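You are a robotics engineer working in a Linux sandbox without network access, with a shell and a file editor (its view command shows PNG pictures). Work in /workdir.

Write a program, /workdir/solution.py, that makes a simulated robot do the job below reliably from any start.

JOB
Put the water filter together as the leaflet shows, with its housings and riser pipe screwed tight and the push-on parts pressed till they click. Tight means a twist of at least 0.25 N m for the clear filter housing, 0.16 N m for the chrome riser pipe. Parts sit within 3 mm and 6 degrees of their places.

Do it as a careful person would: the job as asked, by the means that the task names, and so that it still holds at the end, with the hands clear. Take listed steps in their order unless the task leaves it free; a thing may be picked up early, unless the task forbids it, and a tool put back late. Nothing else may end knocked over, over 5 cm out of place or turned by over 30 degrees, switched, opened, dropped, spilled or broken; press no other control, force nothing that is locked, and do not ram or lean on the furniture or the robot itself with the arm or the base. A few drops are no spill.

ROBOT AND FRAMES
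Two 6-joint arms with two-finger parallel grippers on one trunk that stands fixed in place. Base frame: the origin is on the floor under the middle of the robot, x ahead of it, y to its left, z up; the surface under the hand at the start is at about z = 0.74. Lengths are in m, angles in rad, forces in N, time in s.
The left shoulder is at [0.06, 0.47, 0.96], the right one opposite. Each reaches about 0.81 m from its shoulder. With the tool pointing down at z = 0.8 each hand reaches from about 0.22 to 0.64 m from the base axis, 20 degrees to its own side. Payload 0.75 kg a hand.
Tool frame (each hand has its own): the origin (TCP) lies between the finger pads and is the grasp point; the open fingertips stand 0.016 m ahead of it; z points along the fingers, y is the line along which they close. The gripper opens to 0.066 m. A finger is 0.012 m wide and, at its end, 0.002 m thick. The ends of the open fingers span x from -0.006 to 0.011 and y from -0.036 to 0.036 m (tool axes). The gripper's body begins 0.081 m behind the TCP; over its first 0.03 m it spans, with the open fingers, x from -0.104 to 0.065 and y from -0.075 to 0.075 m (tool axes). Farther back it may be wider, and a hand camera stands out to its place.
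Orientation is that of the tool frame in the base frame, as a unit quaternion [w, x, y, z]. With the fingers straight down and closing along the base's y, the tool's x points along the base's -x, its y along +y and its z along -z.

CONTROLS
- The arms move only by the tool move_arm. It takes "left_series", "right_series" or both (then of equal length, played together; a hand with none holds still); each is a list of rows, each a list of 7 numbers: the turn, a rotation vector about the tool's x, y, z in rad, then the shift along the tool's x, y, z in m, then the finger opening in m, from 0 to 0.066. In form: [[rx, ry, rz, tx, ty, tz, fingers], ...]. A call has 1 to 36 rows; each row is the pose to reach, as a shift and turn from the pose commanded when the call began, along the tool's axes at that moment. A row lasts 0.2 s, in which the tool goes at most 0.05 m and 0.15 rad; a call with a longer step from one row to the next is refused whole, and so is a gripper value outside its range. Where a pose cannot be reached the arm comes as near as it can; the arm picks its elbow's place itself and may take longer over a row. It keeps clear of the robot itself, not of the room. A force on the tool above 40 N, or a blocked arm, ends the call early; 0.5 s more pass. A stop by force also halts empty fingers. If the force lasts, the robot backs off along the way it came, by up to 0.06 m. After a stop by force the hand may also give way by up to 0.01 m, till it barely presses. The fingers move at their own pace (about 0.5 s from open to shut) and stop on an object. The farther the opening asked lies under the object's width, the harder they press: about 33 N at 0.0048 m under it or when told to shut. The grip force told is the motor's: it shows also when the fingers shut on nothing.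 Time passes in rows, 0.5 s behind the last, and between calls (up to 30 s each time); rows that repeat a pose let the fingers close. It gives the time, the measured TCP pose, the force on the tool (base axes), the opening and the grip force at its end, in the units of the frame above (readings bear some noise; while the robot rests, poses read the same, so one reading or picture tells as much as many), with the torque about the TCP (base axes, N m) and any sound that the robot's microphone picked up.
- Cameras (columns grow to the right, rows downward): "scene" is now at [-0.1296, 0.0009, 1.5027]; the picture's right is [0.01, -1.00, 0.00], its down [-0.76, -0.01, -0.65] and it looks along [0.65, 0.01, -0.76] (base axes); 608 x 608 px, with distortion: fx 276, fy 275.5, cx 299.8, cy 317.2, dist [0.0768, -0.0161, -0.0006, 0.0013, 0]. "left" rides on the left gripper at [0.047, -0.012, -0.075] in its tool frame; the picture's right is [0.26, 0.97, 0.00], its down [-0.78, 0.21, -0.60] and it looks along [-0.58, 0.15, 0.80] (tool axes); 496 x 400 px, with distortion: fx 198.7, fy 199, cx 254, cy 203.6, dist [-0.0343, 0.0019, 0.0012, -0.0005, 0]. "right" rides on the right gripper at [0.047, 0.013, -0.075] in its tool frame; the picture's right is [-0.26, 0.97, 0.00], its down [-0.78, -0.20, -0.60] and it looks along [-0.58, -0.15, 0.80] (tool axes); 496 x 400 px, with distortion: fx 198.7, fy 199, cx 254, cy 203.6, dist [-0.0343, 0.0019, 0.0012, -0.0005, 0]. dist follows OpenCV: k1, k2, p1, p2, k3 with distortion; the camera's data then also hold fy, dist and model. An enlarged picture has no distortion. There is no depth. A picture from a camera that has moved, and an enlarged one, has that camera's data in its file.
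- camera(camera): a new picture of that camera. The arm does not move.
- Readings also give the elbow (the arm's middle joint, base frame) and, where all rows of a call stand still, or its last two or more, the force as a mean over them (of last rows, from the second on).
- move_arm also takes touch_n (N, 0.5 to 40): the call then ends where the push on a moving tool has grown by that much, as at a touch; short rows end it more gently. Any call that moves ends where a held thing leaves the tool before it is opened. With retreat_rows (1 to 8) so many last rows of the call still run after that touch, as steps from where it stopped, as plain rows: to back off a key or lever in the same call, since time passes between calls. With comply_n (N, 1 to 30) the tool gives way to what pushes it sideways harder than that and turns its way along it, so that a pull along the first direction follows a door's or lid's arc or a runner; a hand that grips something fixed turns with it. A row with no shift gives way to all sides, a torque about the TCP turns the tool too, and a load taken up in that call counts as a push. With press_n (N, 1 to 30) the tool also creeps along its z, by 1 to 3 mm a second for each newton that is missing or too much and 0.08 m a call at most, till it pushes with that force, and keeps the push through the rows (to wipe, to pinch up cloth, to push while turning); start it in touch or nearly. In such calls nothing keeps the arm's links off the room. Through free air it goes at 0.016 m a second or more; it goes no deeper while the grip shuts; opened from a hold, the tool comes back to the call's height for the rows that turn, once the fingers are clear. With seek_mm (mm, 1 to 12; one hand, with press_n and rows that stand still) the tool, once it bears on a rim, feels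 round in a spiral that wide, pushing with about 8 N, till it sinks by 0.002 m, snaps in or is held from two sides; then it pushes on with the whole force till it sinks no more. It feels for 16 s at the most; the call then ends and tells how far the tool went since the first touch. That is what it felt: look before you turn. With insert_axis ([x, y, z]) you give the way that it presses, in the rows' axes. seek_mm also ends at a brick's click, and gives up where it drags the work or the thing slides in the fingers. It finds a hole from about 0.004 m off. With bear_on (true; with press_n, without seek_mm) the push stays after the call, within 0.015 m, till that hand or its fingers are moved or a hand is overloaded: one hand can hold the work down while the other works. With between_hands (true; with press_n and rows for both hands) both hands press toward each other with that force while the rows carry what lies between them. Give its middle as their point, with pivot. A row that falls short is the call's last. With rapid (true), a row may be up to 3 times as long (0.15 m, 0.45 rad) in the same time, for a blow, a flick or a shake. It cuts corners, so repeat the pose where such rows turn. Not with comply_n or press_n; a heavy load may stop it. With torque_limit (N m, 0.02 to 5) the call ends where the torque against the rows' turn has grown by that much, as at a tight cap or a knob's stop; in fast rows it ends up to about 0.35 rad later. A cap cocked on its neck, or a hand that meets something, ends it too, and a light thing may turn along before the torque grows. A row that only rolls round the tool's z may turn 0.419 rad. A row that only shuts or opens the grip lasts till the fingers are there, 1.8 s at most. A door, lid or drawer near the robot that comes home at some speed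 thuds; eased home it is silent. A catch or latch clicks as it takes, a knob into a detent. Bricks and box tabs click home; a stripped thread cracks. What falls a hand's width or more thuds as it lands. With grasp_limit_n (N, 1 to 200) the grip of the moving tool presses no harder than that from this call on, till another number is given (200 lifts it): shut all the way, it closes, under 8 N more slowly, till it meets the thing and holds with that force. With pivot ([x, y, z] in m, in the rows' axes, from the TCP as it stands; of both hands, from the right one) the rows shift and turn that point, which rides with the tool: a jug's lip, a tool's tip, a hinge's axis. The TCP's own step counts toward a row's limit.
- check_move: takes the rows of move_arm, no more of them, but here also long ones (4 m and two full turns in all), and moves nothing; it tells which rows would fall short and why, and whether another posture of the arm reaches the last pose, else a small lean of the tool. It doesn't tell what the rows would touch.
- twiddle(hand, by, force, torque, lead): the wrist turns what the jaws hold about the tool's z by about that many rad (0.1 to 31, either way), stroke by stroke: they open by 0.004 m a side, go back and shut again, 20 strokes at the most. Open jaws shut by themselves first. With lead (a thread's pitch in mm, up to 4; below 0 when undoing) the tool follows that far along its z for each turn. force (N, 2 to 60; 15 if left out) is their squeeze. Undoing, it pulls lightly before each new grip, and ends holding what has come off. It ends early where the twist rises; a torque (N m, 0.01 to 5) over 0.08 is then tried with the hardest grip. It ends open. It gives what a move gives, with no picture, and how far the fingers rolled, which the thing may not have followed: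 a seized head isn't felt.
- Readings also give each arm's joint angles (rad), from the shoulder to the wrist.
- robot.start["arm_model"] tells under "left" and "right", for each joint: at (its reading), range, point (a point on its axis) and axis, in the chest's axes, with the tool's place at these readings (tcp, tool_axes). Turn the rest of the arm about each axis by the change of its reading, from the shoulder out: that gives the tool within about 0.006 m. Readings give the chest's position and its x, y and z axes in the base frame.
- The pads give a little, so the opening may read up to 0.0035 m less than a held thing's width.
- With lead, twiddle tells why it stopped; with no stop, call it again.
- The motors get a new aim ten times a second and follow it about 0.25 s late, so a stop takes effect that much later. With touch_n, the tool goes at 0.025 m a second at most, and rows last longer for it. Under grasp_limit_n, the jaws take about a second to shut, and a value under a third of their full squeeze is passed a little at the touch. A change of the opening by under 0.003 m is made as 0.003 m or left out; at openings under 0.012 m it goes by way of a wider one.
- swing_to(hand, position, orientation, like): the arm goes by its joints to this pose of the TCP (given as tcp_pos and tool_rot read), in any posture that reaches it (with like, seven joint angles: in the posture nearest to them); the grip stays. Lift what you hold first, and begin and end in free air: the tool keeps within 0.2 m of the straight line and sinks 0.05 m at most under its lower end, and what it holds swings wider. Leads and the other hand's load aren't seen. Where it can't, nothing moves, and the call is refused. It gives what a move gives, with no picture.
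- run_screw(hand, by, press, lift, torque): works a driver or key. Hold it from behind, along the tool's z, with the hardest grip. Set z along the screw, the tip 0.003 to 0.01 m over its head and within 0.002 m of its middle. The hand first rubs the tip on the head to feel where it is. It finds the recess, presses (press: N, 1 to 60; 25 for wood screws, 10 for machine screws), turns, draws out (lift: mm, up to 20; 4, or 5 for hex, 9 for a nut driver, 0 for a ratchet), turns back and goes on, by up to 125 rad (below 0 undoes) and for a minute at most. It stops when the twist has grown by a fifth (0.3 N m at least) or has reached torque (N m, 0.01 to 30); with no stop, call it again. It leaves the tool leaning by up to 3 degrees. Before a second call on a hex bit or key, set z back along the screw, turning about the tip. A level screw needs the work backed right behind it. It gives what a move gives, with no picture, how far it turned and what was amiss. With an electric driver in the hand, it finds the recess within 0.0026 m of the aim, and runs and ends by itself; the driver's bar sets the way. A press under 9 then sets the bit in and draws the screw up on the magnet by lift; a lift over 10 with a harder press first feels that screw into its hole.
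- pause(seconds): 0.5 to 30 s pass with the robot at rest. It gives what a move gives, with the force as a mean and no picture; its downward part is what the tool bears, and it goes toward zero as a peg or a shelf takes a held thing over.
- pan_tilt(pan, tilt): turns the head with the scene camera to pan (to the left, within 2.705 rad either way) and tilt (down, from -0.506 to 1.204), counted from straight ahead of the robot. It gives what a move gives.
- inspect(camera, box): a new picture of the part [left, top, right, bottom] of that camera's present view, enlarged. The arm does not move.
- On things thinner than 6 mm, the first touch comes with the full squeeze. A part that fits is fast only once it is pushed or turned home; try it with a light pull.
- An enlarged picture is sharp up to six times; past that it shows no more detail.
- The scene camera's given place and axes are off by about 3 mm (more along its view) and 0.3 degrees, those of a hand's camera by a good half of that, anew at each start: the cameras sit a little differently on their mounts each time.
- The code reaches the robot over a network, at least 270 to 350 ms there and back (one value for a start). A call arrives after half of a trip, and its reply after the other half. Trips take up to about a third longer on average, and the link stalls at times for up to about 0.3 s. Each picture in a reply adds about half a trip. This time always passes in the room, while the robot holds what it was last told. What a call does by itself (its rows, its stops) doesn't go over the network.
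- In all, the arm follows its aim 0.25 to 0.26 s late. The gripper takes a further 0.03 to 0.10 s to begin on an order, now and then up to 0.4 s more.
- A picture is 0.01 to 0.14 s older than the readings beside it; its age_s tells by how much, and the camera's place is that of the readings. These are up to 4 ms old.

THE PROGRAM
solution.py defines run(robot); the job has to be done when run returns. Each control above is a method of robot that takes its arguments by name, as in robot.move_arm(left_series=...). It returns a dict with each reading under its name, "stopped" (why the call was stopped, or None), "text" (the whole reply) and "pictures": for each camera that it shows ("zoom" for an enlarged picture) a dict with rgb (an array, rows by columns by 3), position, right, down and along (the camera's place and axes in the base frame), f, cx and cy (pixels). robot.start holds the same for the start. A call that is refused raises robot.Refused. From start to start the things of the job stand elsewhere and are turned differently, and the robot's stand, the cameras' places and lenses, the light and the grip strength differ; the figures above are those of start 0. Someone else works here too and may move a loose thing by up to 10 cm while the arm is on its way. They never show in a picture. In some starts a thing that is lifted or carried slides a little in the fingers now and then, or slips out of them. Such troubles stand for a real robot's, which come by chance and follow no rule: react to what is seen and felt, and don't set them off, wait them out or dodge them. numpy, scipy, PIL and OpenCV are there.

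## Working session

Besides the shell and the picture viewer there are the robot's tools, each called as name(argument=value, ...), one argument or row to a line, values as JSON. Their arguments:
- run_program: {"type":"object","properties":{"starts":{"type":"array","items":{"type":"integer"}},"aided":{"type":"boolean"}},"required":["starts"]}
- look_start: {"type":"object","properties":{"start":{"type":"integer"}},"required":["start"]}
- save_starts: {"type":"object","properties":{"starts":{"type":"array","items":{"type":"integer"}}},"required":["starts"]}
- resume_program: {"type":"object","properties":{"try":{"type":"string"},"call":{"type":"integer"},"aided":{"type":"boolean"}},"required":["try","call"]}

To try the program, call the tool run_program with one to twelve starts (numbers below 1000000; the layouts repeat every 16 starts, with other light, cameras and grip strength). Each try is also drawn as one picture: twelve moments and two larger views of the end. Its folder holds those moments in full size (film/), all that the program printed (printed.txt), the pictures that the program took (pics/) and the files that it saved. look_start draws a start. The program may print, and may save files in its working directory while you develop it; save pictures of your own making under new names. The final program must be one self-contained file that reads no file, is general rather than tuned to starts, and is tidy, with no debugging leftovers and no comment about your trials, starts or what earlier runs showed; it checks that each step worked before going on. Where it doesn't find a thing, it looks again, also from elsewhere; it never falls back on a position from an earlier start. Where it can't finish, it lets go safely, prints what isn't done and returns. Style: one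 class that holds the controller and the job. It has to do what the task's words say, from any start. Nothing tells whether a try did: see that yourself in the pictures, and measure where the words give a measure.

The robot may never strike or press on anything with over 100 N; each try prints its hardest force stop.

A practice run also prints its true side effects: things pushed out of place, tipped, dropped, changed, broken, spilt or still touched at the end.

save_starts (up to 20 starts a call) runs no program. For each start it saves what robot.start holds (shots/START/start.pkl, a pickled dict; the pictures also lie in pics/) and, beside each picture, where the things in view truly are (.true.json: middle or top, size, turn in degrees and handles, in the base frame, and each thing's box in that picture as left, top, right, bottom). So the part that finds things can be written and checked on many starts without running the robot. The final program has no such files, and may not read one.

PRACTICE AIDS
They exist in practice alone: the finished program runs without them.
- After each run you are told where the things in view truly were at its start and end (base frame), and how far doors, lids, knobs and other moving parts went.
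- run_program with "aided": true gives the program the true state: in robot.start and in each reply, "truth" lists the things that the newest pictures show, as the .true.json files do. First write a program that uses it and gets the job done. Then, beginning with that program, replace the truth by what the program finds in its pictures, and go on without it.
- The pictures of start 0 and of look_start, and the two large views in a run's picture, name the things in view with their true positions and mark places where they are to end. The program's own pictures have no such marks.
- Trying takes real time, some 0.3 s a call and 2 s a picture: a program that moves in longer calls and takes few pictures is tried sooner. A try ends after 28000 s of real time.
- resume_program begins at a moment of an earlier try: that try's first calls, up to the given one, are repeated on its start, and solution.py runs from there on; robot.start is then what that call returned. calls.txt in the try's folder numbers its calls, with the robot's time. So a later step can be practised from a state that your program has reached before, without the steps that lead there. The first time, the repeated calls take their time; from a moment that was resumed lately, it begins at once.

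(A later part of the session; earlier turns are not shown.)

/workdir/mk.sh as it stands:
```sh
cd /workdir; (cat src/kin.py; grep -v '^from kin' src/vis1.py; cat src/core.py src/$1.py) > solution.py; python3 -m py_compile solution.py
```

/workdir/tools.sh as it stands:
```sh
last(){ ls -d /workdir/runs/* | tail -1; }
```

```bash
cd /workdir && cat src/kin.py src/vis1.py
```

```text
import numpy as np, cv2
from scipy.spatial.transform import Rotation as Rot
def rx(a): c,s=np.cos(a),np.sin(a); return np.array([[1,0,0],[0,c,-s],[0,s,c]])
def ry(a): c,s=np.cos(a),np.sin(a); return np.array([[c,0,s],[0,1,0],[-s,0,c]])
def rz(a): c,s=np.cos(a),np.sin(a); return np.array([[c,-s,0],[s,c,0],[0,0,1]])
def pose(R,p):
    T=np.eye(4); T[:3,:3]=R; T[:3,3]=p; return T
def inv(T): return pose(T[:3,:3].T,-T[:3,:3].T@T[:3,3])
def quat(R): x,y,z,w=Rot.from_matrix(R).as_quat(); return [w,x,y,z]
def qmat(q): return Rot.from_quat([q[1],q[2],q[3],q[0]]).as_matrix()
def rvec(R): return Rot.from_matrix(R).as_rotvec()
def rmat(v): return Rot.from_rotvec(v).as_matrix()
SG={'left':-1,'right':1}
SH={'left':np.array([0.06,0.47,0.96]),'right':np.array([0.06,-0.47,0.96])}
TOOL=np.array([[0,0,1],[0,1,0],[-1,0,0.]])
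LIM=np.array([[-3.054,3.054],[-1.815,1.222],[0.035,3.107],[-3.054,3.054],[-1.833,2.199],[-3.054,3.054]])
def fk(h,q):
    s=SG[h]; R=rz(s*q[0])@ry(q[1]); p=SH[h]+R@[0.06,0,0.3]
    R=R@ry(q[2]-np.pi/2); p=p+R@[0.3,0,0]
    R=R@rx(s*q[3])@ry(q[4])@rx(s*q[5]); p=p+R@[0.2,0,0]
    return pose(R@TOOL,p)
def ik(h,T):
    s=SG[h]; w=T[:3,3]-0.2*T[:3,2]-SH[h]; hd=np.arctan2(w[1],w[0]); r=np.hypot(w[0],w[1]); d=np.linalg.norm(w)
    a=np.hypot(0.06,0.3); off=np.arctan2(0.06,0.3)
    if d>a+0.3-1e-4: return []
    A=np.arccos((a*a+d*d-0.09)/(2*a*d)); B=np.arccos((a*a+0.09-d*d)/(2*a*0.3))
    q2=np.arctan2(r,w[2])-A-off; q3=np.pi-B+off
    M=(rz(hd)@ry(q2+q3-np.pi/2)).T@T[:3,:3]@TOOL.T
    out=[]
    for k in (1,-1):
        q5=k*np.arccos(np.clip(M[0,0],-1,1)); q4=np.arctan2(k*M[1,0],-k*M[2,0]); q6=np.arctan2(k*M[0,1],k*M[0,2])
        q=np.array([s*hd,q2,q3,s*q4,q5,s*q6])
        if np.all(q>LIM[:,0]) and np.all(q<LIM[:,1]): out.append(q)
    return out
def tool(heading,tilt,roll=0):
    "tool z leans by tilt from straight down toward heading; roll 0 = camera on the under/near side"
    return rz(heading)@ry(np.pi/2-tilt)@TOOL@rz(roll)
def q6(j): return np.array([j[0],j[1],j[3],j[4],j[5],j[6]])
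def q7(q): return [float(v) for v in (q[0],q[1],0,q[2],q[3],q[4],q[5])]
def jac(h,q):
    T=fk(h,q); J=np.zeros((6,6))
    for j in range(6):
        d=np.zeros(6); d[j]=1e-6; U=fk(h,q+d); J[:3,j]=(U[:3,3]-T[:3,3])/1e-6; J[3:,j]=rvec(U[:3,:3]@T[:3,:3].T)/1e-6
    return J
def qest(h,r):
    q=q6(r[h+'_joint angles']); T=fk(h,q); J=jac(h,q)
    e=np.r_[np.array(r[h+'_tcp_pos'])-T[:3,3],rvec(qmat(r[h+'_tool_rot'])@T[:3,:3].T)]
    w=np.array([1/.15]*3+[1/.8]*3)
    return q+np.linalg.lstsq(np.vstack([J*w[:,None],np.eye(6)/.8]),np.r_[e*w,np.zeros(6)],rcond=None)[0]
from kin import *
from scipy.ndimage import gaussian_filter1d
def campose(p):
    R=np.column_stack([p['right'],p['down'],p['along']]); U,_,V=np.linalg.svd(R); return pose(U@V,p['position'])
def apply(T,X): return X@T[:3,:3].T+T[:3,3]
def unit(v): return v/(np.linalg.norm(v,axis=-1,keepdims=True)+1e-12)
def proj(p,c):
    z=np.maximum(c[...,2],1e-3); x,y=c[...,0]/z,c[...,1]/z
    if p.get('dist') is not None:
        k1,k2,p1,p2,k3=p['dist']; r=np.minimum(x*x+y*y,4); k=1+r*(k1+r*(k2+r*k3))
        x,y=x*k+2*p1*x*y+p2*(r+2*x*x),y*k+p1*(r+2*y*y)+2*p2*x*y
    return np.stack([p['f']*x+p['cx'],p.get('fy',p['f'])*y+p['cy']],-1)
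def delta(x): return pose(rmat(x[:3]),x[3:6])
SUB=(np.arange(4)+.5)/4
def lathe(profile,creases=(),at=np.eye(4),counts=None):
    "profile: (r,z) in mm from the bottom of the axis round the outside to its top"
    pr=np.array(profile,float)/1000; z0=pr[:,1].min()-.001
    solid=np.zeros((int((pr[:,1].max()-z0)*4000)+5,int(pr[:,0].max()*4000)+5),np.uint8)
    cv2.fillPoly(solid,[np.round((pr-[0,z0])*4000).astype(np.int32)],1)
    solid=cv2.erode(solid,np.ones((3,3)))>0
    d=np.diff(pr,axis=0); ln=np.linalg.norm(d,axis=1)
    counts=counts or (np.maximum(8,np.round(pr[:,0]*2*np.pi/.006)).astype(int),np.round(ln/.006).astype(int))
    return dict(pr=pr,n=np.c_[d[:,1],-d[:,0]]/ln[:,None],solid=solid,z0=z0,at=at,creases=creases,counts=counts)
def lathe_edges(L,eye):
    e=apply(inv(L['at']),eye); pr,nn=L['pr'],L['n']; out=[]
    def ring(a): return np.stack([np.cos(a),np.sin(a),0*a],-1)
    Z=np.array([0,0,1.])
    for k in range(1,len(pr)-1):
        n=L['counts'][0][k]; u=ring((np.arange(n)[:,None]+SUB)*2*np.pi/n); P=pr[k,0]*u+pr[k,1]*Z; v=unit(e-P).mean(1); um=unit(u.mean(1))
        f=[((nn[j,0]*um+nn[j,1]*Z)*v).sum(1) for j in (k-1,k)]
        convex=nn[k-1,0]*nn[k,1]-nn[k-1,1]*nn[k,0]>0
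        contour=(f[0]*f[1]<0)&convex; crease=(f[0]>0)&(f[1]>0)&(k in L['creases'])
        m=nn[k-1]+nn[k]; out.append((P,np.cross(Z,u),m[0]*u+m[1]*Z,contour|crease,contour))
    for k in range(len(pr)-1):
        n=L['counts'][1][k]
        if n==0 or nn[k,0]<.3: continue
        c=(pr[k,0]-nn[k,1]*(e[2]-pr[k,1])/nn[k,0])/max(np.hypot(e[0],e[1]),1e-6)
        t=((np.arange(n)[:,None]+SUB)/n)[...,None]; rz_=pr[k]+t*(pr[k+1]-pr[k])
        for s in (-1,1):
            u=ring(np.arctan2(e[1],e[0])+s*np.arccos(np.clip(c,-1,1))); P=rz_[...,:1]*u+rz_[...,1:]*Z
            ok=np.full(n,abs(c)<.98); out.append((P,0*P+nn[k,0]*Z-nn[k,1]*u,0*P+nn[k,0]*u+nn[k,1]*Z,ok,ok))
    P,T,N,ok,contour=[np.concatenate(a) for a in zip(*out)]; R=L['at'][:3,:3]
    return apply(L['at'],P),T@R.T,N@R.T,ok,contour
def inside(L,X):
    X=apply(inv(L['at']),X); i=np.round((X[...,2]-L['z0'])*4000).astype(int); j=np.round(np.hypot(X[...,0],X[...,1])*4000).astype(int); S=L['solid']
    return S[np.clip(i,0,len(S)-1),np.minimum(j,S.shape[1]-1)]
def slab_edges(g,eye):
    a,b,h,r=g; out=[]
    for half,side,u,N in ((a,b,[1,0,0],[0,1,0]),(a,b,[1,0,0],[0,-1,0]),(b,a,[0,1,0],[1,0,0]),(b,a,[0,1,0],[-1,0,0])):
        u,N=np.array(u,float),np.array(N,float); n=50 if half>.1 else 14; A=N*(side-r)+[0,0,h-r]
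        e=eye-A; e-=u*(e@u); D=np.linalg.norm(e); e/=D; w=np.cross(u,e); w*=np.sign(w@N); o=r/D*e+np.sqrt(1-(r/D)**2)*w
        P=A+r*o+u*((np.arange(n)[:,None]+SUB)/n*2-1)[...,None]*(half-.005); ok=np.full(n,o[2]>0)
        out.append((P,0*P+u,0*P+o,ok,ok))
    return [np.concatenate(a) for a in zip(*out)]
STEPS=np.r_[np.arange(1,8),np.geomspace(8,130,22)][:,None,None]/1000
def edges(shape,eye):
    parts=[lathe_edges(L,eye) for L in shape['lathes']]+([slab_edges(shape['slab'],eye)] if 'slab' in shape else [])
    P,T,N,ok,contour=[np.concatenate(a) for a in zip(*parts)]
    M=P[ok][:,1:3].mean(1); X=M+STEPS*unit(eye-M); hid=np.zeros(len(M),bool)
    for L in shape['lathes']: hid|=inside(L,X).any(0)
    ok[ok]=~hid
    return P,T,N,ok,contour
MIX=np.array([[.2,.25,.15],[.7,-.7,0],[.4,.4,-.8]],np.float32)
def feat(p):
    if 'feat' not in p: p['feat']=p['rgb'].astype(np.float32)@MIX.T
    return p['feat']
def image_edges(p,C,shape):
    "C: pose of the shape in the camera"
    P,T,N,ok,contour=edges(shape,inv(C)[:3,3]); c=apply(C,P); uv=proj(p,c)
    t=proj(p,c+1e-4*T@C[:3,:3].T)-uv; ok&=np.linalg.norm(t,axis=2).min(1)>.25e-4*p['f']/np.abs(c[:,0,2]); t=unit(t); n=np.stack([t[...,1],-t[...,0]],-1)
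    n*=np.sign(((proj(p,c+1e-4*N@C[:3,:3].T)-uv)*n).sum((1,2))+1e-12)[:,None,None]
    H,W=p['rgb'].shape[:2]; ok&=((uv>3)&(uv<[W-4,H-4])).all((1,2))&(c[:,0,2]>.02)
    if 'mask' in p: ok&=~p['mask'][np.clip(uv[...,1].astype(int),0,H-1),np.clip(uv[...,0].astype(int),0,W-1)].any(1)
    return P,uv,n,ok,contour
def profile(p,uv,n,L,blur=.7):
    s=np.arange(-L,L+.25,.5); q=(uv[:,:,None]+s[:,None]*n[:,:,None]).astype(np.float32).reshape(-1,len(s),2)
    v=cv2.remap(feat(p),q,None,cv2.INTER_LINEAR,borderMode=cv2.BORDER_REPLICATE).reshape(len(uv),4,len(s),3).mean(1)
    return s,gaussian_filter1d(v,blur*2,axis=1,order=1,mode='nearest')*2
def peaks(s,g,sigma):
    m=np.linalg.norm(g,axis=2); top=(m[:,1:-1]>=m[:,:-2])&(m[:,1:-1]>m[:,2:])
    sc=top*np.sqrt(m[:,1:-1])*np.exp(-.5*(s[1:-1]/sigma)**2); k=sc.argmax(1)+1; r=np.arange(len(k))
    a,b,c=m[r,k-1],m[r,k],m[r,k+1]
    return s[k]+.25*np.clip((a-c)/(a-2*b+c-1e-9),-1,1),b*top[r,k-1]
def shifts(p,uv,n,reach,blur):
    key=('grad',blur)
    if key not in p:
        f=cv2.GaussianBlur(feat(p),(0,0),blur); p[key]=np.stack([cv2.Sobel(f,-1,1,0),cv2.Sobel(f,-1,0,1)],-1)*(blur/8)
        if 'mask' in p: p[key][p['mask']]=0
    G=p[key]; H,W=G.shape[:2]; a=np.arange(-reach,reach+.1,blur); S=np.stack(np.meshgrid(a,a),-1).reshape(-1,2)
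    q=np.round(uv[None,:,1::2]+S[:,None,None]).astype(int); g=G[np.clip(q[...,1],0,H-1),np.clip(q[...,0],0,W-1)]
    m=np.linalg.norm(np.einsum('sgkcd,gkd->sgc',g,n[:,1::2].astype(np.float32)),axis=2)/2
    return S,(m/(m+8)).sum(1)
def refine(p,C,shape,sig,C0=None,rounds=((8,4),(6,2.5),(4,1.5),(3,1),(3,.8))):
    "perturbation in the camera frame"
    C0=C if C0 is None else C0
    for L,sg in rounds:
        P,uv,n,ok,_=image_edges(p,C,shape); P,uv,n=P[ok],uv[ok],n[ok]
        if len(P)<10: return C,0,0,np.eye(6)
        off,m=peaks(*profile(p,uv,n,L),sg); c=apply(C,P)
        J=np.array([((proj(p,apply(delta(e*1e-5),c))-uv)*n).sum(2).mean(1)/1e-5 for e in np.eye(6)]).T
        D=C@inv(C0); x0=np.r_[rvec(D[:3,:3]),D[:3,3]]; x=np.zeros(6)
        for it in range(5):
            r=off-J@x; w=m/(m+8)/(1+(r/(sg*.5))**2)/(sg*.5)**2
            A=J.T@(J*w[:,None])+np.diag(1/sig**2); x=np.linalg.solve(A,J.T@(w*off)-x0/sig**2)
        C=delta(x)@C
    return C,(m/(m+8)*np.exp(-.5*(r/.6)**2)).sum(),len(m),np.linalg.inv(A)
def locate(p,C,shape,reach,sig):
    cands=[]
    for roll in (-.06,-.03,0,.03,.06):
        D=delta(np.array([0,0,roll,0,0,0]))@C; P,uv,n,ok,_=image_edges(p,D,shape)
        S,sc=shifts(p,uv[ok],n[ok],reach,2); k=sc.argmax(); c=apply(D,P[ok]).reshape(-1,3)[::4]; u=proj(p,c)
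        J=np.array([(proj(p,apply(delta(e*1e-5),c))-u).ravel()/1e-5 for e in np.eye(6)]).T
        x=np.linalg.solve(J.T@J/900+np.diag(1/sig**2),J.T@np.tile(S[k],len(c))/900)
        cands.append((sc[k],delta(x)@D))
    cands.sort(key=lambda c:-c[0])
    return max((refine(p,D,shape,sig,C) for _,D in cands[:3]),key=lambda r:r[1])
def draw(p,C,shape,k=1,im=None):
    P,uv,n,ok,contour=image_edges(p,C,shape)
    im=cv2.resize(p['rgb'],None,fx=k,fy=k,interpolation=cv2.INTER_CUBIC) if im is None else im
    for u,c in zip(uv[ok],contour[ok]):
        for v in u: im[int(round((v[1]+.5)*k-.5)),int(round((v[0]+.5)*k-.5))]=(255,0,0) if c else (255,255,0)
    return im
```

```bash
cd /workdir && cat src/core.py
```

```text
import pickle,time
np.set_printoptions(precision=1,suppress=True,linewidth=190)
Z=np.array([0,0,1.])
def frames(h,q):
    s=SG[h]; R=rz(s*q[0]); ax=[np.array([0,0,s]),R[:,1],R[:,1]]; R=R@ry(q[1]); e=SH[h]+R@[0.06,0,0.3]
    R=R@ry(q[2]-np.pi/2); p=e+R@[.3,0,0]; ax+=[s*R[:,0]]; R=R@rx(s*q[3]); ax+=[R[:,1]]; R=R@ry(q[4]); ax+=[s*R[:,0]]
    return np.array(ax),np.array([SH[h],SH[h],e,p,p,p]),R@rx(s*q[5])@TOOL
def slack(h,q):
    ax,pt,R=frames(h,q); M=[(.8,pt[1]+.75*(pt[2]-pt[1]),1),(.75,pt[2]+.62*(pt[3]-pt[2]),2),(.85,pt[3]+R@[-.01,0,.085],5)]
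    g=np.array([sum(ax[j]@np.cross(c-pt[j],-9.81*m*Z) for m,c,k in M if k>=j) for j in range(6)])
    return (np.array([0,4.2,0,0,0,0])-np.array([0,3.15,1.7,12,12,12])*g)/1000,(np.array([1.7,7.4,5,4,4.8,2.8])+np.array([0,.85,.6,0,0,0])*abs(g))/1000
def near(h,T,q):
    return min(ik(h,T),key=lambda a:abs(a-q).sum(),default=None)
def at(x=0,y=0,z=0): return pose(np.eye(3),[x,y,z])
def base_shape():
    boss=[(0,31),(21.3,31),(21.3,42),(19,43.8),(17.16,43.8),(17.16,32),(4.96,32),(4.96,46),(3,48),(0,48)]
    Ls=[lathe(boss,(4,7),at(k*.078)) for k in (-1,0,1)]
    Ls.append(lathe([(0,31),(9.9,31),(9.9,44),(6.5,44),(4.42,42.2),(4.42,33),(0,33)],(4,),at(-.136)))
    Ls.append(lathe([(0,31),(5.1,31),(5.1,40),(3.5,41.7),(0,41.7)],(),at(.138)))
    return dict(lathes=Ls,slab=np.array([158,45.22,32.1,7.7])/1000)
class Core:
    def __init__(s,robot):
        s.robot=robot; s.r=robot.start; s.q={h:qest(h,s.r) for h in SG}; s.cmd={h:fk(h,s.q[h]) for h in SG}; s.op={h:s.r[h+'_opening'] for h in SG}
        s.mount={h:inv(s.cmd[h])@campose(s.r['pictures'][h]) for h in SG}; s.bias={h:np.zeros(6) for h in SG}
        s.slot={'scene':3,'left':9,'right':21}
        sig=np.r_[1,1,1,[.005]*3,.003,.003,.005,[.012,.008,.012,.015,.03,.015,.003,.003,.003,.0015,.0015,.002]*2]
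        s.x=np.zeros(33); s.x[[13,25]]=.025; s.P=np.diag(sig**2); s.shape=base_shape()
    def off(s,h,x=None): return (s.x if x is None else x)[s.slot[h]:][:6]
    def tcp(s,h): return fk(h,s.q[h]+s.off(h))
    def base(s,x=None): x=s.x if x is None else x; return pose(rz(x[2]),[x[0],x[1],.74])
    def cam(s,p,x=None):
        x=s.x if x is None else x; h=p['name']; k=s.slot[h]
        if h=='scene': return p['rig']@delta(x[k:k+6])@p['lens']
        return fk(h,p['q']+x[k:k+6])@s.mount[h]@delta(x[k+6:k+12])@p['lens']
    def picture(s,name,box=None):
        r=s.robot.camera(camera=name); p=r['pictures'][name]; s.truth=r.get('truth'); p.update(name=name,rig=campose(p),lens=np.eye(4))
        if name!='scene':
            p['q']=near(name,p['rig']@inv(s.mount[name]),s.q[name]); s.q[name]=p['q']
            dark=(cv2.blur(p['rgb'].max(2),(3,3))<75).astype(np.uint8); n,lab=cv2.connectedComponents(dark)
            p['mask']=cv2.dilate(np.isin(lab,[k for k in (lab[330,5],lab[395,480],lab[395,30]) if k]).astype(np.uint8),np.ones((9,9)))>0
        return p
    def zoom(s,p,X,size):
        c=apply(inv(s.cam(p)),X); u=proj(p,c); r=max(size/2*p['f']/np.linalg.norm(c),40)
        z=s.robot.inspect(camera=p['name'],box=[int(max(0,u[0]-r)),int(max(0,u[1]-r)),int(u[0]+r),int(u[1]+r)])['pictures']['zoom']
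        z.update(name=p['name'],rig=p['rig'],lens=pose(p['rig'][:3,:3].T@campose(z)[:3,:3],[0,0,0]),q=p.get('q')); return z
    def sight(s,p,reach=30):
        def pred(x): return inv(s.cam(p,x))@s.base(x)
        sig=np.array([.04]*3+[.007]*3) if p['name']!='scene' else np.array([.01]*3+[.006]*3)
        C,sc,n,cov=locate(p,pred(s.x),s.shape,reach,sig)
        if n<40 or sc<.3*n: print('no sight',sc,n); return False
        def err(x): D=C@inv(pred(x)); return np.r_[rvec(D[:3,:3]),D[:3,3]]
        R=cov*9+np.diag([.001]*3+[.0002]*3)**2; x=s.x.copy(); e0=err(x)
        for it in range(2):
            e=err(x); H=np.array([(e-err(x+d*1e-6))/1e-6 for d in np.eye(len(x))]).T; S=H@s.P@H.T+R; K=s.P@H.T@np.linalg.inv(S); v=e+H@(x-s.x); x=s.x+K@v
        s.x=x; s.P=s.P-K@S@K.T; s.P=(s.P+s.P.T)/2
        print('sight',p['name'],'%.2f'%(sc/n),n,'chi %.1f'%(v@np.linalg.solve(S,v)),'e',e0*1e3,'base',s.x[:2]*1e3,'%.2f'%np.degrees(s.x[2]))
        return True
    def read(s,r):
        s.r=r; s.q={h:qest(h,r) for h in SG}; return r
    def swing(s,h,T,like=None):
        q=min(ik(h,T),key=lambda q:abs(q[3])) if like is None else near(h,T,like)
        q=q-s.off(h); q=q+slack(h,q)[0]; U=fk(h,q)
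        s.read(s.robot.swing_to(hand=h,position=[float(v) for v in U[:3,3]],orientation=quat(U[:3,:3]),like=q7(q))); s.cmd[h]=U
    def send(s,h,Q,**kw):
        k=3 if kw.get('rapid') else 1; q=near(h,s.cmd[h],Q[0]); A=s.cmd[h]; P=[]
        for n in Q:
            D=inv(A)@fk(h,n); m=int(max(np.linalg.norm(D[:3,3])/.046,np.linalg.norm(rvec(D[:3,:3]))/.14)/k)+1
            P+=[fk(h,q+(n-q)*j/m) for j in range(1,m+1)]; q=n; A=P[-1]
        for k in range(0,len(P),36):
            rows=[[float(v) for v in (*rvec(D[:3,:3]),*D[:3,3],s.op[h])] for D in inv(s.cmd[h])@np.array(P[k:k+36])]
            s.read(s.robot.move_arm(**{h+'_series':rows},**kw)); s.cmd[h]=P[k:k+36][-1]
            if s.r['stopped'] or 'press_n' in kw: s.cmd[h]=fk(h,s.q[h]); break
        return s.r
    def follow(s,h,path,op=None,hold=0,learn=True,**kw):
        q=s.q[h]; Q=[]; c,w=slack(h,q); qc=near(h,s.cmd[h],q); side=np.clip((qc-q-c-s.bias[h])/w,-1,1)
        for T in path:
            n=near(h,T,q+s.off(h))-s.off(h); side=np.clip(side+(n-q)/.0006,-1,1); q=n; c,w=slack(h,q); Q.append(q+c+s.bias[h]+side*w)
        if op is not None: s.op[h]=op
        s.send(h,Q+Q[-1:]*hold,**kw)
        if learn and not s.r['stopped']: s.bias[h]=np.clip(s.bias[h]+.4*(q-s.q[h]),-.008,.008)
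        return s.r
    def line(s,A,B,step=.02,turn=.1):
        v=rvec(B[:3,:3]@A[:3,:3].T); d=B[:3,3]-A[:3,3]; n=int(max(2,np.ceil(np.linalg.norm(d)/step),np.ceil(np.linalg.norm(v)/turn)))
        return [pose(rmat(v*k/n)@A[:3,:3],A[:3,3]+d*k/n) for k in range(1,n+1)]
    def move(s,h,T,step=.02,**kw): return s.follow(h,s.line(s.tcp(h),T,step),**kw)
    def settle(s,h,T,tol=.0005,tries=4):
        for k in range(tries):
            if np.linalg.norm(s.tcp(h)[:3,3]-T[:3,3])<tol: break
            s.move(h,T)
    def grip(s,h,op,**kw):
        s.op[h]=op; return s.send(h,[near(h,s.cmd[h],s.q[h])],**kw)
    def note(s):
        return ' | '.join(l for l in s.r['text'].split('\n') if not l.startswith(('left_','right_','chest','head pan','time_s')) and 'joints allow' not in l)
    def show(s,h,tag='',T=None):
        r=s.r; U=s.tcp(h)
        print(tag,'t',r['time_s'],'pos',U[:3,3]*1e3,*(() if T is None else ('err',(U[:3,3]-T[:3,3])*1e3,np.degrees(rvec(U[:3,:3]@T[:3,:3].T)))),'F',r[h+'_ft_force'],'M',r[h+'_moment'],'op',r[h+'_opening'],r[h+'_grip_force'],s.note())
    def find(s,name): return [t for t in s.truth if name in t['name']]
    def tell(s,name,cam='scene'):
        s.picture(cam); print('  truth',[(t['centre'],t['yaw'],t['tilt']) for t in s.find(name)])
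    def park(s,h): s.swing(h,pose(tool(0,0),[0.25,-SG[h]*0.6,1.1]))
    def begin(s,hands=('left','right')):
        for h in SG: s.park(h)
        p=s.picture('scene'); s.first=s.truth; t=s.find('base')[0]; s.x[:3]=[*t['centre'][:2],np.radians(t['yaw'])]; s.P[:3,:3]=np.eye(3)*.01**2
        s.sight(s.zoom(p,s.base()[:3,3],.36))
        for h in hands:
            B=s.base()[:3,3]+.04*Z; hd=np.arctan2(*(B-SH[h])[1::-1]); poses=[]
            for roll,dh,tilt in ((0,0,.3),(1.5,.6,.6),(-1.5,-.6,.6),(2.7,0,.9)):
                R=tool(hd+dh,tilt,roll); M=s.mount[h]
                for dist in (.2,.24,.28,.32):
                    T=pose(R,B-R@(M[:3,3]+M[:3,:3]@unit(np.array([0,-.5,1]))*dist))
                    if T[2,3]>.88 and any(abs(q[3])<1.8 and q[2]>.6 for q in ik(h,T)): poses.append(T); break
            for T in poses: s.swing(h,T); s.sight(s.picture(h))
            s.park(h)
            print(h,'cal',s.x[s.slot[h]:][:12]*1e3,'sd',np.sqrt(np.diag(s.P))[s.slot[h]:][:12]*1e3)
```

```bash
cd /workdir && cat src/t1.py; cat src/exp17b.py
```

```text
K=np.array([72,255,380,100,130,10])
class Test(Core):
    def where(s,name,X=None,look=True):
        if look: s.picture('scene')
        L=s.find(name); b=[t for t in s.first if 'base' in t['name']][0]
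        C=[np.array(t['centre'])+np.r_[s.x[:2]-b['centre'][:2],0] for t in L]
        if not C: print('not seen',name); return X
        k=0 if X is None else int(np.argmin([np.linalg.norm(c-X) for c in C])); s.tilt=(L[k]['tilt'],L[k]['yaw']); return C[k]
    def head(s,h,P): return np.arctan2(*(P-SH[h])[1::-1])
    def snap(s,h,X,size=.12):
        p=s.picture(h); t=s.truth; z=s.zoom(s.picture('scene'),X,size); s.truth=s.truth+[a for a in t if a['name'] not in [b['name'] for b in s.truth]]; s.shots.append((p['rgb'],z['rgb']))
    def rel(s,name,X,tag=''):
        C=s.where(name,X,False); print('   ',tag,name,'rel',(C-X)*1e3,s.tilt)
    def pick(s,h,T,op,wide=.066,**kw):
        s.swing(h,at(z=.1)@T); s.move(h,at(z=.02)@T,op=wide); s.settle(h,at(z=.02)@T,.001); s.move(h,T); s.grip(h,op,**kw); s.show(h,'grip',T)
    def press(s,h,T,f,n=4,hold=2):
        q=near(h,T,s.q[h]+s.off(h))-s.off(h); c,w=slack(h,q); J=jac(h,q); side=np.clip(np.linalg.solve(J,[0,0,-1,0,0,0])*3,-1,1)
        qc=q+c+s.bias[h]+side*w+J[:3].T@(-f*Z)/K; q0=near(h,s.cmd[h],q)
        return s.send(h,[q0+(qc-q0)*min(k/n,1) for k in range(1,n+hold+1)])
    def save(s):
        from PIL import Image
        W=Image.new('RGB',(1800,400*((len(s.shots)+1)//2)))
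        for k,(a,b) in enumerate(s.shots): W.paste(Image.fromarray(a),(k%2*900,k//2*400)); W.paste(Image.fromarray(b).resize((400,400)),(k%2*900+496,k//2*400))
        W.save('shots.png')
    def read(s,r):
        if not hasattr(s,'keys'): s.keys=set(r); print(sorted(r)); print(r['text'])
        new=[k for k in set(r)-s.keys if 'mean force' not in k and 'allow' not in k]
        if new: print('NEW',{k:r[k] for k in new})
        if r['stopped']: print('STOP',r['stopped'])
        return Core.read(s,r)
    def ring(s,X,S,h='left'):
        X=s.where('ring',X); R=tool(s.head(h,X),.35); T=pose(R,X+R[:,1]*.0245-R@[.008,0,.016]-.002*Z)
        s.pick(h,T,0,.02); G=inv(T)@at(*X); s.move(h,at(z=.05)@T)
        D=rz(s.head(h,S)-s.head(h,X)); U=pose(D,S+.048*Z)@inv(G)
        s.swing(h,at(z=.12)@U); s.move(h,at(z=.012)@U); s.settle(h,at(z=.012)@U,.001); s.move(h,U); s.grip(h,.012); s.move(h,at(z=.12)@U)
    def cart(s,name,S,h='right'):
        X=s.where(name); R=tool(s.head(h,X),.6); T=pose(R,X+.025*Z)
        s.pick(h,T,0,.05); G=inv(s.tcp(h))@at(*(X-.04*Z)); s.move(h,at(z=.13)@T)
        U=pose(rz(s.head(h,S)-s.head(h,X)),S+.03*Z)@inv(G); s.move(h,at(z=.12)@U); s.move(h,at(z=.028)@U); s.settle(h,at(z=.028)@U)
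        s.move(h,U,step=.004,learn=False); s.show(h,'down',U); s.press(h,U,20); s.show(h,'f20',U); s.press(h,s.tcp(h),0)
        s.move(h,at(z=.008)@U,learn=False); s.show(h,'pull',U); s.picture(h); s.rel(name,S+.07*Z,'pulled'); s.press(h,U,20); s.show(h,'f20',U); s.press(h,s.tcp(h),0)
        s.grip(h,.05); s.move(h,at(z=.1)@U)
    def follow(s,h,path,op=None,hold=0,learn=True,**kw):
        b=s.bias[h].copy(); r=Core.follow(s,h,path,op,hold,learn,**kw); e=s.tcp(h)[:3,3]-path[-1][:3,3]
        if np.linalg.norm(e)>.003 or s.note():
            print('  follow',len(path),'err',e*1e3,'dq',(s.q[h]+s.off(h)-near(h,path[-1],s.q[h]))*1e3,'c-q',(near(h,s.cmd[h],s.q[h])-s.q[h])*1e3,'bias',b*1e3,'q',np.round(s.q[h],2).tolist(),'F',r[h+'_ft_force'],s.note())
        return r
    def strokes(s,h,A,tilt,zg,half,n,op,shut=0,pitch=.0025,name='clear',z0=.0755,lim=.45,**kw):
        "A: axis foot; turn about the vertical, clockwise from above"
        hd=s.head(h,A); P=lambda a,z: pose(tool(hd+a,tilt),A+z*Z)
        for k in range(n):
            s.grip(h,op); a0=np.arctan2(*s.tcp(h)[[1,0],1])-np.pi/2-hd; a0=(a0+np.pi)%(2*np.pi)-np.pi
            s.follow(h,[P(a,zg) for a in np.linspace(a0,half,max(2,int(abs(half-a0)/.12)+1))[1:]]); s.settle(h,P(half,zg),.001,2)
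            s.grip(h,shut,**kw); m0=s.r[h+'_moment']; N=int(2*half/.12)+1
            s.follow(h,[P(half-2*half*j/N,zg-pitch*half/np.pi*j/N) for j in range(1,N+1)],learn=False,torque_limit=lim)
            r=s.r; s.show(h,'stroke%d'%k,P(-half,zg)); print('      m0',m0,'c-q',(near(h,s.cmd[h],s.q[h])-s.q[h])*1e3); s.picture(h); s.rel(name,A+z0*Z)
            if r['stopped']: break
    def look(s,h,X,hd,tilt,dist=.2):
        R=tool(hd,tilt); M=s.mount[h]; s.swing(h,pose(R,X-R@(M[:3,3]+M[:3,:3]@unit(np.array([0,-.5,1]))*dist)))
    def both(s,tag,X,size=.13):
        ps=[]
        for c in ('scene','left','right'):
            p=s.picture(c); t=s.truth; z=s.zoom(p,X,size); ps.append((p,z,s.cam(p),s.cam(z)))
            if c=='scene': tr=t
            else: tr=tr+[a for a in t if a['name'] not in [b['name'] for b in tr]]
        s.truth=tr; s.data.append((tag,ps,tr,s.base(),{h:s.tcp(h) for h in SG},dict(s.op)))
        s.shots.append((ps[2][0]['rgb'],ps[0][1]['rgb'])); s.shots.append((ps[1][0]['rgb'],ps[1][1]['rgb']))
    def lying(s,C,yaw,tilt,half):
        R=rz(np.radians(yaw))@ry(np.radians(tilt)); return pose(R,C-R[:,2]*half)
    def grasp(s,z,beta,roll,tip=0):
        R=tool(0,beta,roll); return pose(R,z*Z-R@[.003,0,tip])
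    def take(s,h,T,wide):
        s.swing(h,at(z=.12)@T); s.move(h,at(z=.025)@T,op=wide); s.settle(h,at(z=.025)@T,.001); s.move(h,T,step=.01); s.grip(h,0); s.show(h,'grip',T)
    def insert(s,h,name,P,G,W,c,zs,fs,wide=.035,hover=.022):
        "P part pose, G grasp, W seated pose, c centre in part frame"
        s.take(h,P@G,wide); T=s.tcp(h); G=inv(P)@T; s.move(h,at(z=.18)@T); s.swing(h,at(z=.08)@W@G); s.move(h,at(z=hover)@W@G); s.settle(h,at(z=hover)@W@G)
        C=apply(W,np.array(c)); s.both(name,C); s.rel(name,C+hover*Z,'hover')
        e=s.where(name,None,False)-C; W=at(-e[0],-e[1],0)@W; s.settle(h,at(z=hover)@W@G)
        for z in zs: s.move(h,at(z=z)@W@G,step=.004,learn=False); s.show(h,'down',W@G); s.picture('left'); s.rel(name,C)
        for f in fs:
            U=s.tcp(h); s.press(h,at(z=U[2,3]-(W@G)[2,3])@W@G,f); s.show(h,'f%d'%f,W@G); s.picture('left'); s.rel(name,C)
        s.press(h,s.tcp(h),0); s.grip(h,wide); s.move(h,s.tcp(h)@at(z=-.05)); s.both(name+'2',C); s.rel(name,C,'released'); s.move(h,at(z=.08)@s.tcp(h))
    def swing(s,h,T,like=None):
        q0=near(h,s.cmd[h],s.q[h]); q=min(ik(h,T),key=lambda q:abs(q[3]))-s.off(h); q=q+slack(h,q)[0]; u=np.linspace(0,1,200); P=[fk(h,q0+(q-q0)*k) for k in u]
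        d=np.r_[0,np.cumsum([max(np.linalg.norm(a[:3,3]-b[:3,3])/.04,np.linalg.norm(rvec(a[:3,:3].T@b[:3,:3]))/.13) for a,b in zip(P,P[1:])])]
        Q=[q0+(q-q0)*k for k in np.interp(np.linspace(0,d[-1],int(d[-1])+2),d,u)[1:]]
        for k in range(0,len(Q),36): s.send(h,Q[k:k+36])
        if abs(s.q[h]-q).max()>.06: print('swing off',np.round(q,2).tolist(),np.round(s.q[h],2).tolist(),s.note())
    def sync(s,h):
        q=s.q[h]+slack(h,s.q[h])[0]; U=fk(h,q); t=s.r['time_s']; s.read(s.robot.swing_to(hand=h,position=[float(v) for v in U[:3,3]],orientation=quat(U[:3,:3]),like=q7(q))); s.cmd[h]=U; print('sync took',s.r['time_s']-t,(s.q[h]-q)*1e3)
    def tq(s,h): return 'tau6 %.2f'%((near(h,s.cmd[h],s.q[h])-s.q[h])[5]*10*SG[h])+' m6 %.2f'%-(s.tcp(h)[:3,2]@s.r[h+'_moment'])+' roll %.1f'%np.degrees(np.arctan2(*s.tcp(h)[[1,0],1]))
    def twist(s,h,T,tau):
        q=near(h,T,s.q[h]+s.off(h))-s.off(h); c,w=slack(h,q); J=jac(h,q); side=np.clip(np.linalg.solve(J,[0,0,0,0,0,-1])*3,-1,1)
        qc=q+c+s.bias[h]+side*w+J[3:].T@(-tau*Z)/K; q0=near(h,s.cmd[h],q)
        return s.send(h,[q0+(qc-q0)*min(k/3,1) for k in range(1,5)])
def run(robot):
    import sys,traceback
    if robot.start['time_s']>0:
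        st=pickle.load(open('/workdir/tmp/state6.pkl','rb')); robot.start.setdefault('pictures',{})
        for h in SG: robot.start['pictures'][h]=robot.camera(camera=h)['pictures'][h]
    s=Test(robot)
    if robot.start['time_s']>0: s.x,s.P,s.first,s.mount=st
    s.shots=[]; s.data=[]; sys.stdout=open('log.txt','w',buffering=1)
    try: test(s,robot)
    except Exception: print(traceback.format_exc()[-900:])
    if s.shots: s.save()
    pickle.dump(s.data,open('data.pkl','wb')); pickle.dump((s.x,s.P,s.first,s.mount),open('state.pkl','wb'))
def test(s,robot):
        s.begin(('right',)); h='right'
        def base():
            s.picture('scene'); t=s.find('base')[0]; b=[t for t in s.first if 'base' in t['name']][0]
            return pose(rz(np.radians(t['yaw'])),[*(np.array(t['centre'][:2])+s.x[:2]-b['centre'][:2]),.74])
        def drag(x,c,ang,tilt,dh,F,up,wide):
            B=base(); H=apply(B,np.array([x,0,.036])); C=apply(B,np.array([c,0,0])); R=tool(s.head(h,H)+dh,tilt)
            T=pose(R,H-R@[.003,0,.016])+0; T[2,3]+=-.004+.005*np.sin(tilt); T[:3,3]+=.004*unit(R[:,2]*[1,1,0])
            s.swing(h,at(z=.08)@T); s.move(h,at(z=.025)@T,op=wide); s.settle(h,at(z=.025)@T,.001); s.move(h,T); s.grip(h,0); s.show(h,'grip',T)
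            n=int(abs(ang)/.15)+1
            for k in range(n):
                Q=[]
                for j in range(1,7):
                    U=pose(rz(ang*(k+j/6)/n),C)@at(*-C)@T; q=near(h,U,s.q[h]+s.off(h))-s.off(h); v=unit(np.cross(Z,U[:3,3]-C))*np.sign(ang); J=jac(h,q); cc,w=slack(h,q)
                    Q.append(q+cc+w*np.clip(np.linalg.solve(J,np.r_[v,0,0,0])*3,-1,1)+J[:3].T@(F*v+up*Z)/K*min(1,(k*6+j)/4))
                s.send(h,Q); s.show(h,'seg',U); print('   c-q',(Q[-1]-s.q[h])*1e3)
                if s.r['stopped']: s.sync(h); break
            s.move(h,s.tcp(h),learn=False); s.grip(h,.066); s.move(h,at(z=.08)@s.tcp(h)); s.park(h); D=inv(B)@base(); a=np.arctan2(D[1,0],D[0,0])
            print('turned',np.degrees(a),'about',np.linalg.solve(np.eye(2)-D[:2,:2],D[:2,3])*1e3)
        drag(-.136,.09,-.7,.3,.35,11,3,.04)
        drag(.078,-.11,-.3,.8,.1,14,3,.06)
        drag(-.078,.11,-.3,.6,.1,12,6,.06)
```

```bash
cd /workdir && sed -i "s/s.op={h:s.r\[h+'_opening'\] for h in SG}/s.op={h:min(.066,s.r[h+'_opening']) for h in SG}/" src/core.py && cat src/t1.py src/exp17b.py > src/exp17.py && bash mk.sh exp17 && grep -n "min(.066" solution.py | cut -c1-100
```

```text
193:        s.robot=robot; s.r=robot.start; s.q={h:qest(h,s.r) for h in SG}; s.cmd={h:fk(h,s.q[h]) f
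```

run_program(
  starts=[3],
  aided=true,
)

```text
start 3: the program ran to its end; ended at 129 s after 63 calls; force stops 0; side effects: none; picture: runs/026_start3/film.png
truly, at the start (base frame, m): white filter base middle [0.57, -0.076, 0.764], turned 25.0 degrees; red seal ring middle [0.496, 0.364, 0.757], turned 78.0 degrees; white sediment cartridge middle [0.674, -0.413, 0.788], turned -72.0 degrees; red seal ring middle [0.479, 0.288, 0.757], turned 78.0 degrees; black carbon cartridge middle [0.811, -0.379, 0.78], turned -66.0 degrees; red seal ring middle [0.463, 0.211, 0.757], turned 78.0 degrees; green mineral cartridge middle [0.665, -0.344, 0.788], turned 172.0 degrees; clear filter housing middle [0.608, 0.352, 0.776], turned -76.0 degrees; clear filter housing middle [0.606, 0.26, 0.793], turned 78.0 degrees; clear filter housing middle [0.565, 0.195, 0.774], turned 15.0 degrees; chrome riser pipe middle [0.51, -0.252, 0.759], turned 135.0 degrees; chrome swivel spout middle [0.431, -0.435, 0.758], turned -137.0 degrees; blue tap knob middle [0.48, -0.32, 0.756], turned 158.0 degrees; orange hose connector middle [0.605, -0.361, 0.757], turned 47.0 degrees; green housing board middle [0.548, 0.273, 0.747], turned -102.0 degrees; beige cartridge board middle [0.555, -0.332, 0.751], turned -90.0 degrees
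truly, at the end (base frame, m): white filter base middle [0.544, 0.006, 0.764], turned -36.0 degrees; red seal ring middle [0.496, 0.364, 0.757], turned 78.0 degrees; white sediment cartridge middle [0.674, -0.413, 0.788], turned -72.0 degrees; red seal ring middle [0.479, 0.288, 0.757], turned 78.0 degrees; black carbon cartridge middle [0.811, -0.379, 0.78], turned -66.0 degrees; red seal ring middle [0.463, 0.211, 0.757], turned 78.0 degrees; green mineral cartridge middle [0.665, -0.344, 0.788], turned 172.0 degrees; clear filter housing middle [0.608, 0.352, 0.776], turned -76.0 degrees; clear filter housing middle [0.606, 0.26, 0.793], turned 78.0 degrees; clear filter housing middle [0.565, 0.195, 0.774], turned 15.0 degrees; chrome riser pipe middle [0.511, -0.252, 0.759], turned 98.0 degrees; chrome swivel spout middle [0.431, -0.435, 0.758], turned -137.0 degrees; blue tap knob middle [0.48, -0.32, 0.756], turned 158.0 degrees; orange hose connector middle [0.608, -0.363, 0.757], turned -41.0 degrees
```

```bash
cd /workdir && . tools.sh; cat $(last)/log.txt | cut -c1-260 | tail -50
```

```text
chest position: [0.0, -0.0, 0.9599]
chest axes: [[1.0, 0.0, 0.0], [0.0, 1.0, 0.0], [0.0, 0.0, 1.0]]
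head pan, tilt: [-0.07, 0.869]
sight scene 0.64 266 chi 2.0 e [-0.2 -1.2 -8.7 -1.7 -3.1 -3.6] base [571.5 -72.1] 25.35
sight right 0.51 203 chi 18.8 e [20.  48.2 51.5 -7.8 -1.1 -8.8] base [569.6 -77. ] 25.28
sight right 0.46 230 chi 32.4 e [ 2.  17.9 51.9 -4.4 13.4  0.1] base [569.6 -83.3] 25.11
sight right 0.51 232 chi 2.0 e [ 2.7  2.4  4.8 -1.  -0.   1.1] base [569.5 -82.7] 25.09
sight right 0.53 302 chi 8.5 e [-7.3  4.8  4.3 -0.4  0.3 -1.5] base [568.6 -82. ] 25.04
right cal [ 20.5   6.4  -6.9 -84.2  25.4  36.3   0.5  -5.4  -2.   -1.2  -1.1   1.5] sd [4.8 2.8 4.1 4.1 2.4 5.6 1.7 2.7 2.9 0.6 0.6 1.3]
  follow 4 err [2.3 1.4 9.4] dq [ -2.8 -19.8   4.   10.4  -5.9 -14.9] c-q [ 4.5 13.1 -2.8 -5.  -2.  12.1] bias [0. 0. 0. 0. 0. 0.] q [0.64, 0.54, 1.64, 0.28, 0.64, -0.57] F [1.0, 0.3, 3.6] 
  follow 2 err [ 2.7 -0.9  6.4] dq [ -3.8 -13.1   0.6  -3.8   0.3   4.4] c-q [  6.6  14.3 -15.1  -3.    3.8   4.3] bias [ 1.1  7.9 -1.6 -4.1  2.4  6. ] q [0.64, 0.55, 1.64, 0.26, 0.65, -0.55] F [-4.9, -4.3, 2.1] 
  follow 2 err [3.1 2.1 6.4] dq [ -1.7  -6.9 -10.1   3.5   5.2  -3.7] c-q [ 6.   8.2 -4.6 -0.7 -3.6  5.1] bias [ 2.6  8.  -1.9 -2.6  2.2  4.2] q [0.64, 0.55, 1.63, 0.27, 0.66, -0.56] F [-7.1, -4.2, 2.0] 
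  follow 2 err [3.5 1.1 5.8] dq [-1.6 -6.9 -8.4 -4.3  3.2  3. ] c-q [  6.6   8.2  11.8  -2.3 -10.9   5.4] bias [ 3.3  8.   2.2 -4.   0.2  5.7] q [0.64, 0.55, 1.63, 0.26, 0.65, -0.55] F [1.5, 0.7, 2.1] 
  follow 2 err [0.6 1.9 3.2] dq [ 3.4 -6.1  0.5 -3.9 -5.7  4.2] c-q [ 2.3  7.4  6.3  7.  -3.3 -2.6] bias [ 3.9  8.   5.5 -2.3 -1.1  4.5] q [0.65, 0.55, 1.64, 0.26, 0.64, -0.55] F [2.5, 0.6, 2.6] 
  follow 2 err [0.2 2.2 2.9] dq [ 1.6 -3.1 -5.3  5.7  5.6  0.7] c-q [ -0.7   4.2  12.   -1.2 -12.3  -0.8] bias [ 2.6  8.   5.3 -0.7  1.1  2.8] q [0.65, 0.61, 1.64, 0.29, 0.6, -0.57] F [0.2, 0.4, 2.7] 
grip t 49.3 pos [ 447.  -135.9  792.3] err [0.6 1.7 2.7] [ 0.3 -0.   0. ] F [-0.6, -1.7, 3.4] M [-0.08, -0.03, 0.1] op 0.0196 32.9 
seg t 51.3 pos [418.1 -86.2 794.2] err [-17.2  22.1   4.6] [ 0.4 -0.4  3.3] F [-5.7, -9.5, -6.9] M [0.36, 0.0, 0.07] op 0.0196 32.9 
   c-q [ 20.6 -12.8 -10.4   6.1  -7.1   9.1]
seg t 53.4 pos [409.3 -55.3 794.5] err [-19.1  22.4   4.9] [ 0.8 -0.7  3.2] F [-6.6, -9.8, -8.1] M [0.43, 0.0, 0.04] op 0.0193 33.0 
   c-q [ 13.2 -12.7 -18.1   5.6  -0.4   6.1]
seg t 55.5 pos [404.6 -25.7 795.7] err [-21.3  20.7   6.1] [ 0.8 -0.7  3.4] F [-6.5, -11.2, -8.7] M [0.48, 0.05, 0.04] op 0.0196 32.6 
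   c-q [  6.4  -8.7 -27.9   4.3  -1.5   9.1]
seg t 57.5 pos [405.4   6.8 796.1] err [-22.4  21.9   6.5] [ 1.2 -0.3  3.7] F [-9.6, -13.8, -9.0] M [0.43, -0.04, 0.09] op 0.0196 33.4 
   c-q [ -0.5 -12.5 -24.8  -7.9  -2.   22.1]
NEW {'stopped in row 6 (right hand)': 'the held thing left the tool; the commanded pose is now the measured one'}
STOP stopped in row 6 (right hand): the held thing left the tool; the commanded pose is now the measured one
seg t 60.1 pos [424.3  38.  812.8] err [-9.7 22.3 23.2] [ 2.9 -1.8  2.4] F [5.7, 8.7, -0.9] M [-0.16, 0.15, -0.04] op 0.0 25.3 stopped in row 6 (right hand): the held thing left the tool; the commanded pose is now the measured one
   c-q [ 5.5  1.9 -8.2  2.   2.1 10.2]
sync took 1.0 [-0.  25.9  0.4  1.4 11.5 -0.3]
  follow 4 err [-2.6 -3.5 -5.1] dq [  0.3 -13.6  41.4  -0.9 -19.7   4.3] c-q [ -0.1 -21.1 -48.4   0.6  20.   -4.7] bias [ 2.   8.   7.5 -3.  -1.1  2.5] q [0.98, 0.84, 0.85, -0.1, 1.13, 0.62] F [2.3, 3.3, -5.2] 
turned -36.0 about [141.   33.2]
  follow 4 err [ 1.9 -0.3 -5.7] dq [ -3.   20.  -23.9   3.   11.5  -5.3] c-q [  6.5 -24.4  16.3  -0.7 -16.    3.2] bias [ 1.8  8.  -8.  -2.7  6.8  0.8] q [0.64, 1.06, 0.87, 0.31, 0.41, -0.33] F [-11.9, -9.0, 2.4] 
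  follow 2 err [0.4 2.9 8.9] dq [  2.8 -15.5  10.9  10.8 -16.6  -8.9] c-q [ -0.6  -1.2 -17.4  -8.5   1.8   6.7] bias [ 3.3 -4.2  8.  -2.6 -3.6  0.7] q [0.65, 1.07, 0.89, 0.34, 0.34, -0.36] F [0.4, -0.4, 4.0] 
grip t 84.1 pos [612.4 -16.1 797. ] err [2.1 0.7 8.1] [ 0.5 -1.  -0.2] F [-10.3, -7.7, 3.5] M [0.38, -0.03, 0.22] op 0.0406 32.9 
seg t 86.3 pos [608.4 -32.8 796.9] err [3.  1.8 8. ] [ 0.3 -1.   0.3] F [12.1, 18.0, -5.1] M [0.19, 0.01, 0.21] op 0.0409 33.1 
   c-q [-77.5 -38.2  13.3  -1.   -3.1   7.2]
seg t 88.3 pos [601.  -51.8 795.5] err [2.2 0.  6.6] [ 0.8 -0.7  0.1] F [12.0, 17.8, -3.5] M [0.14, 0.14, 0.08] op 0.0409 32.9 
   c-q [-62.6 -32.    0.  -12.3  14.4  10.4]
seg t 90.4 pos [591.9 -68.1 793.5] err [1.4 0.3 4.6] [ 0.9 -0.6 -0.1] F [9.6, 15.4, -7.1] M [0.43, -0.02, 0.19] op 0.0409 32.5 
   c-q [-52.1 -32.7  -1.2  29.7  21.6 -38.7]
turned -12.0 about [-156.2  -12.7]
  follow 3 err [-0.8  1.7 -3. ] dq [ 3.   9.6 -9.6 -3.5  5.2  2.3] c-q [ -2.5 -15.9  12.8   1.7 -14.8   1.3] bias [ 2.2  3.   2.3 -6.5  0.7  6.4] q [0.83, 0.75, 1.38, 0.25, 0.4, -0.29] F [0.1, 1.2, 2.8] 
grip t 112.4 pos [458.   -2.  789.8] err [ 0.7 -0.4  0.1] [ 0.  -0.4 -0.1] F [-5.1, -5.7, 4.2] M [0.15, 0.53, 0.28] op 0.0409 32.8 
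seg t 114.4 pos [464.7  16.3 789.6] err [-0.6  0.8 -0.2] [ 0.1 -0.  -0. ] F [-8.6, -15.5, -8.4] M [0.36, 0.05, 0.06] op 0.0406 33.5 
   c-q [ 22.7 -33.4 -29.2   1.5 -18.9  -1.3]
seg t 116.5 pos [473.4  33.7 789.5] err [-1.6  2.1 -0.2] [ 0.5 -0.2  0.4] F [-10.9, -15.4, -8.7] M [0.39, 0.1, 0.12] op 0.0406 33.3 
   c-q [ 10.1 -33.4 -35.2   0.2  -7.5   1.4]
seg t 118.5 pos [484.3  48.7 790.1] err [-1.9  2.   0.4] [0.3 0.1 0.7] F [-13.4, -17.9, -7.6] M [0.29, -0.16, 0.09] op 0.0406 33.0 
   c-q [ -0.5 -33.8 -31.7 -15.1 -14.7  16.7]
turned -13.0 about [141.4  19.1]
```

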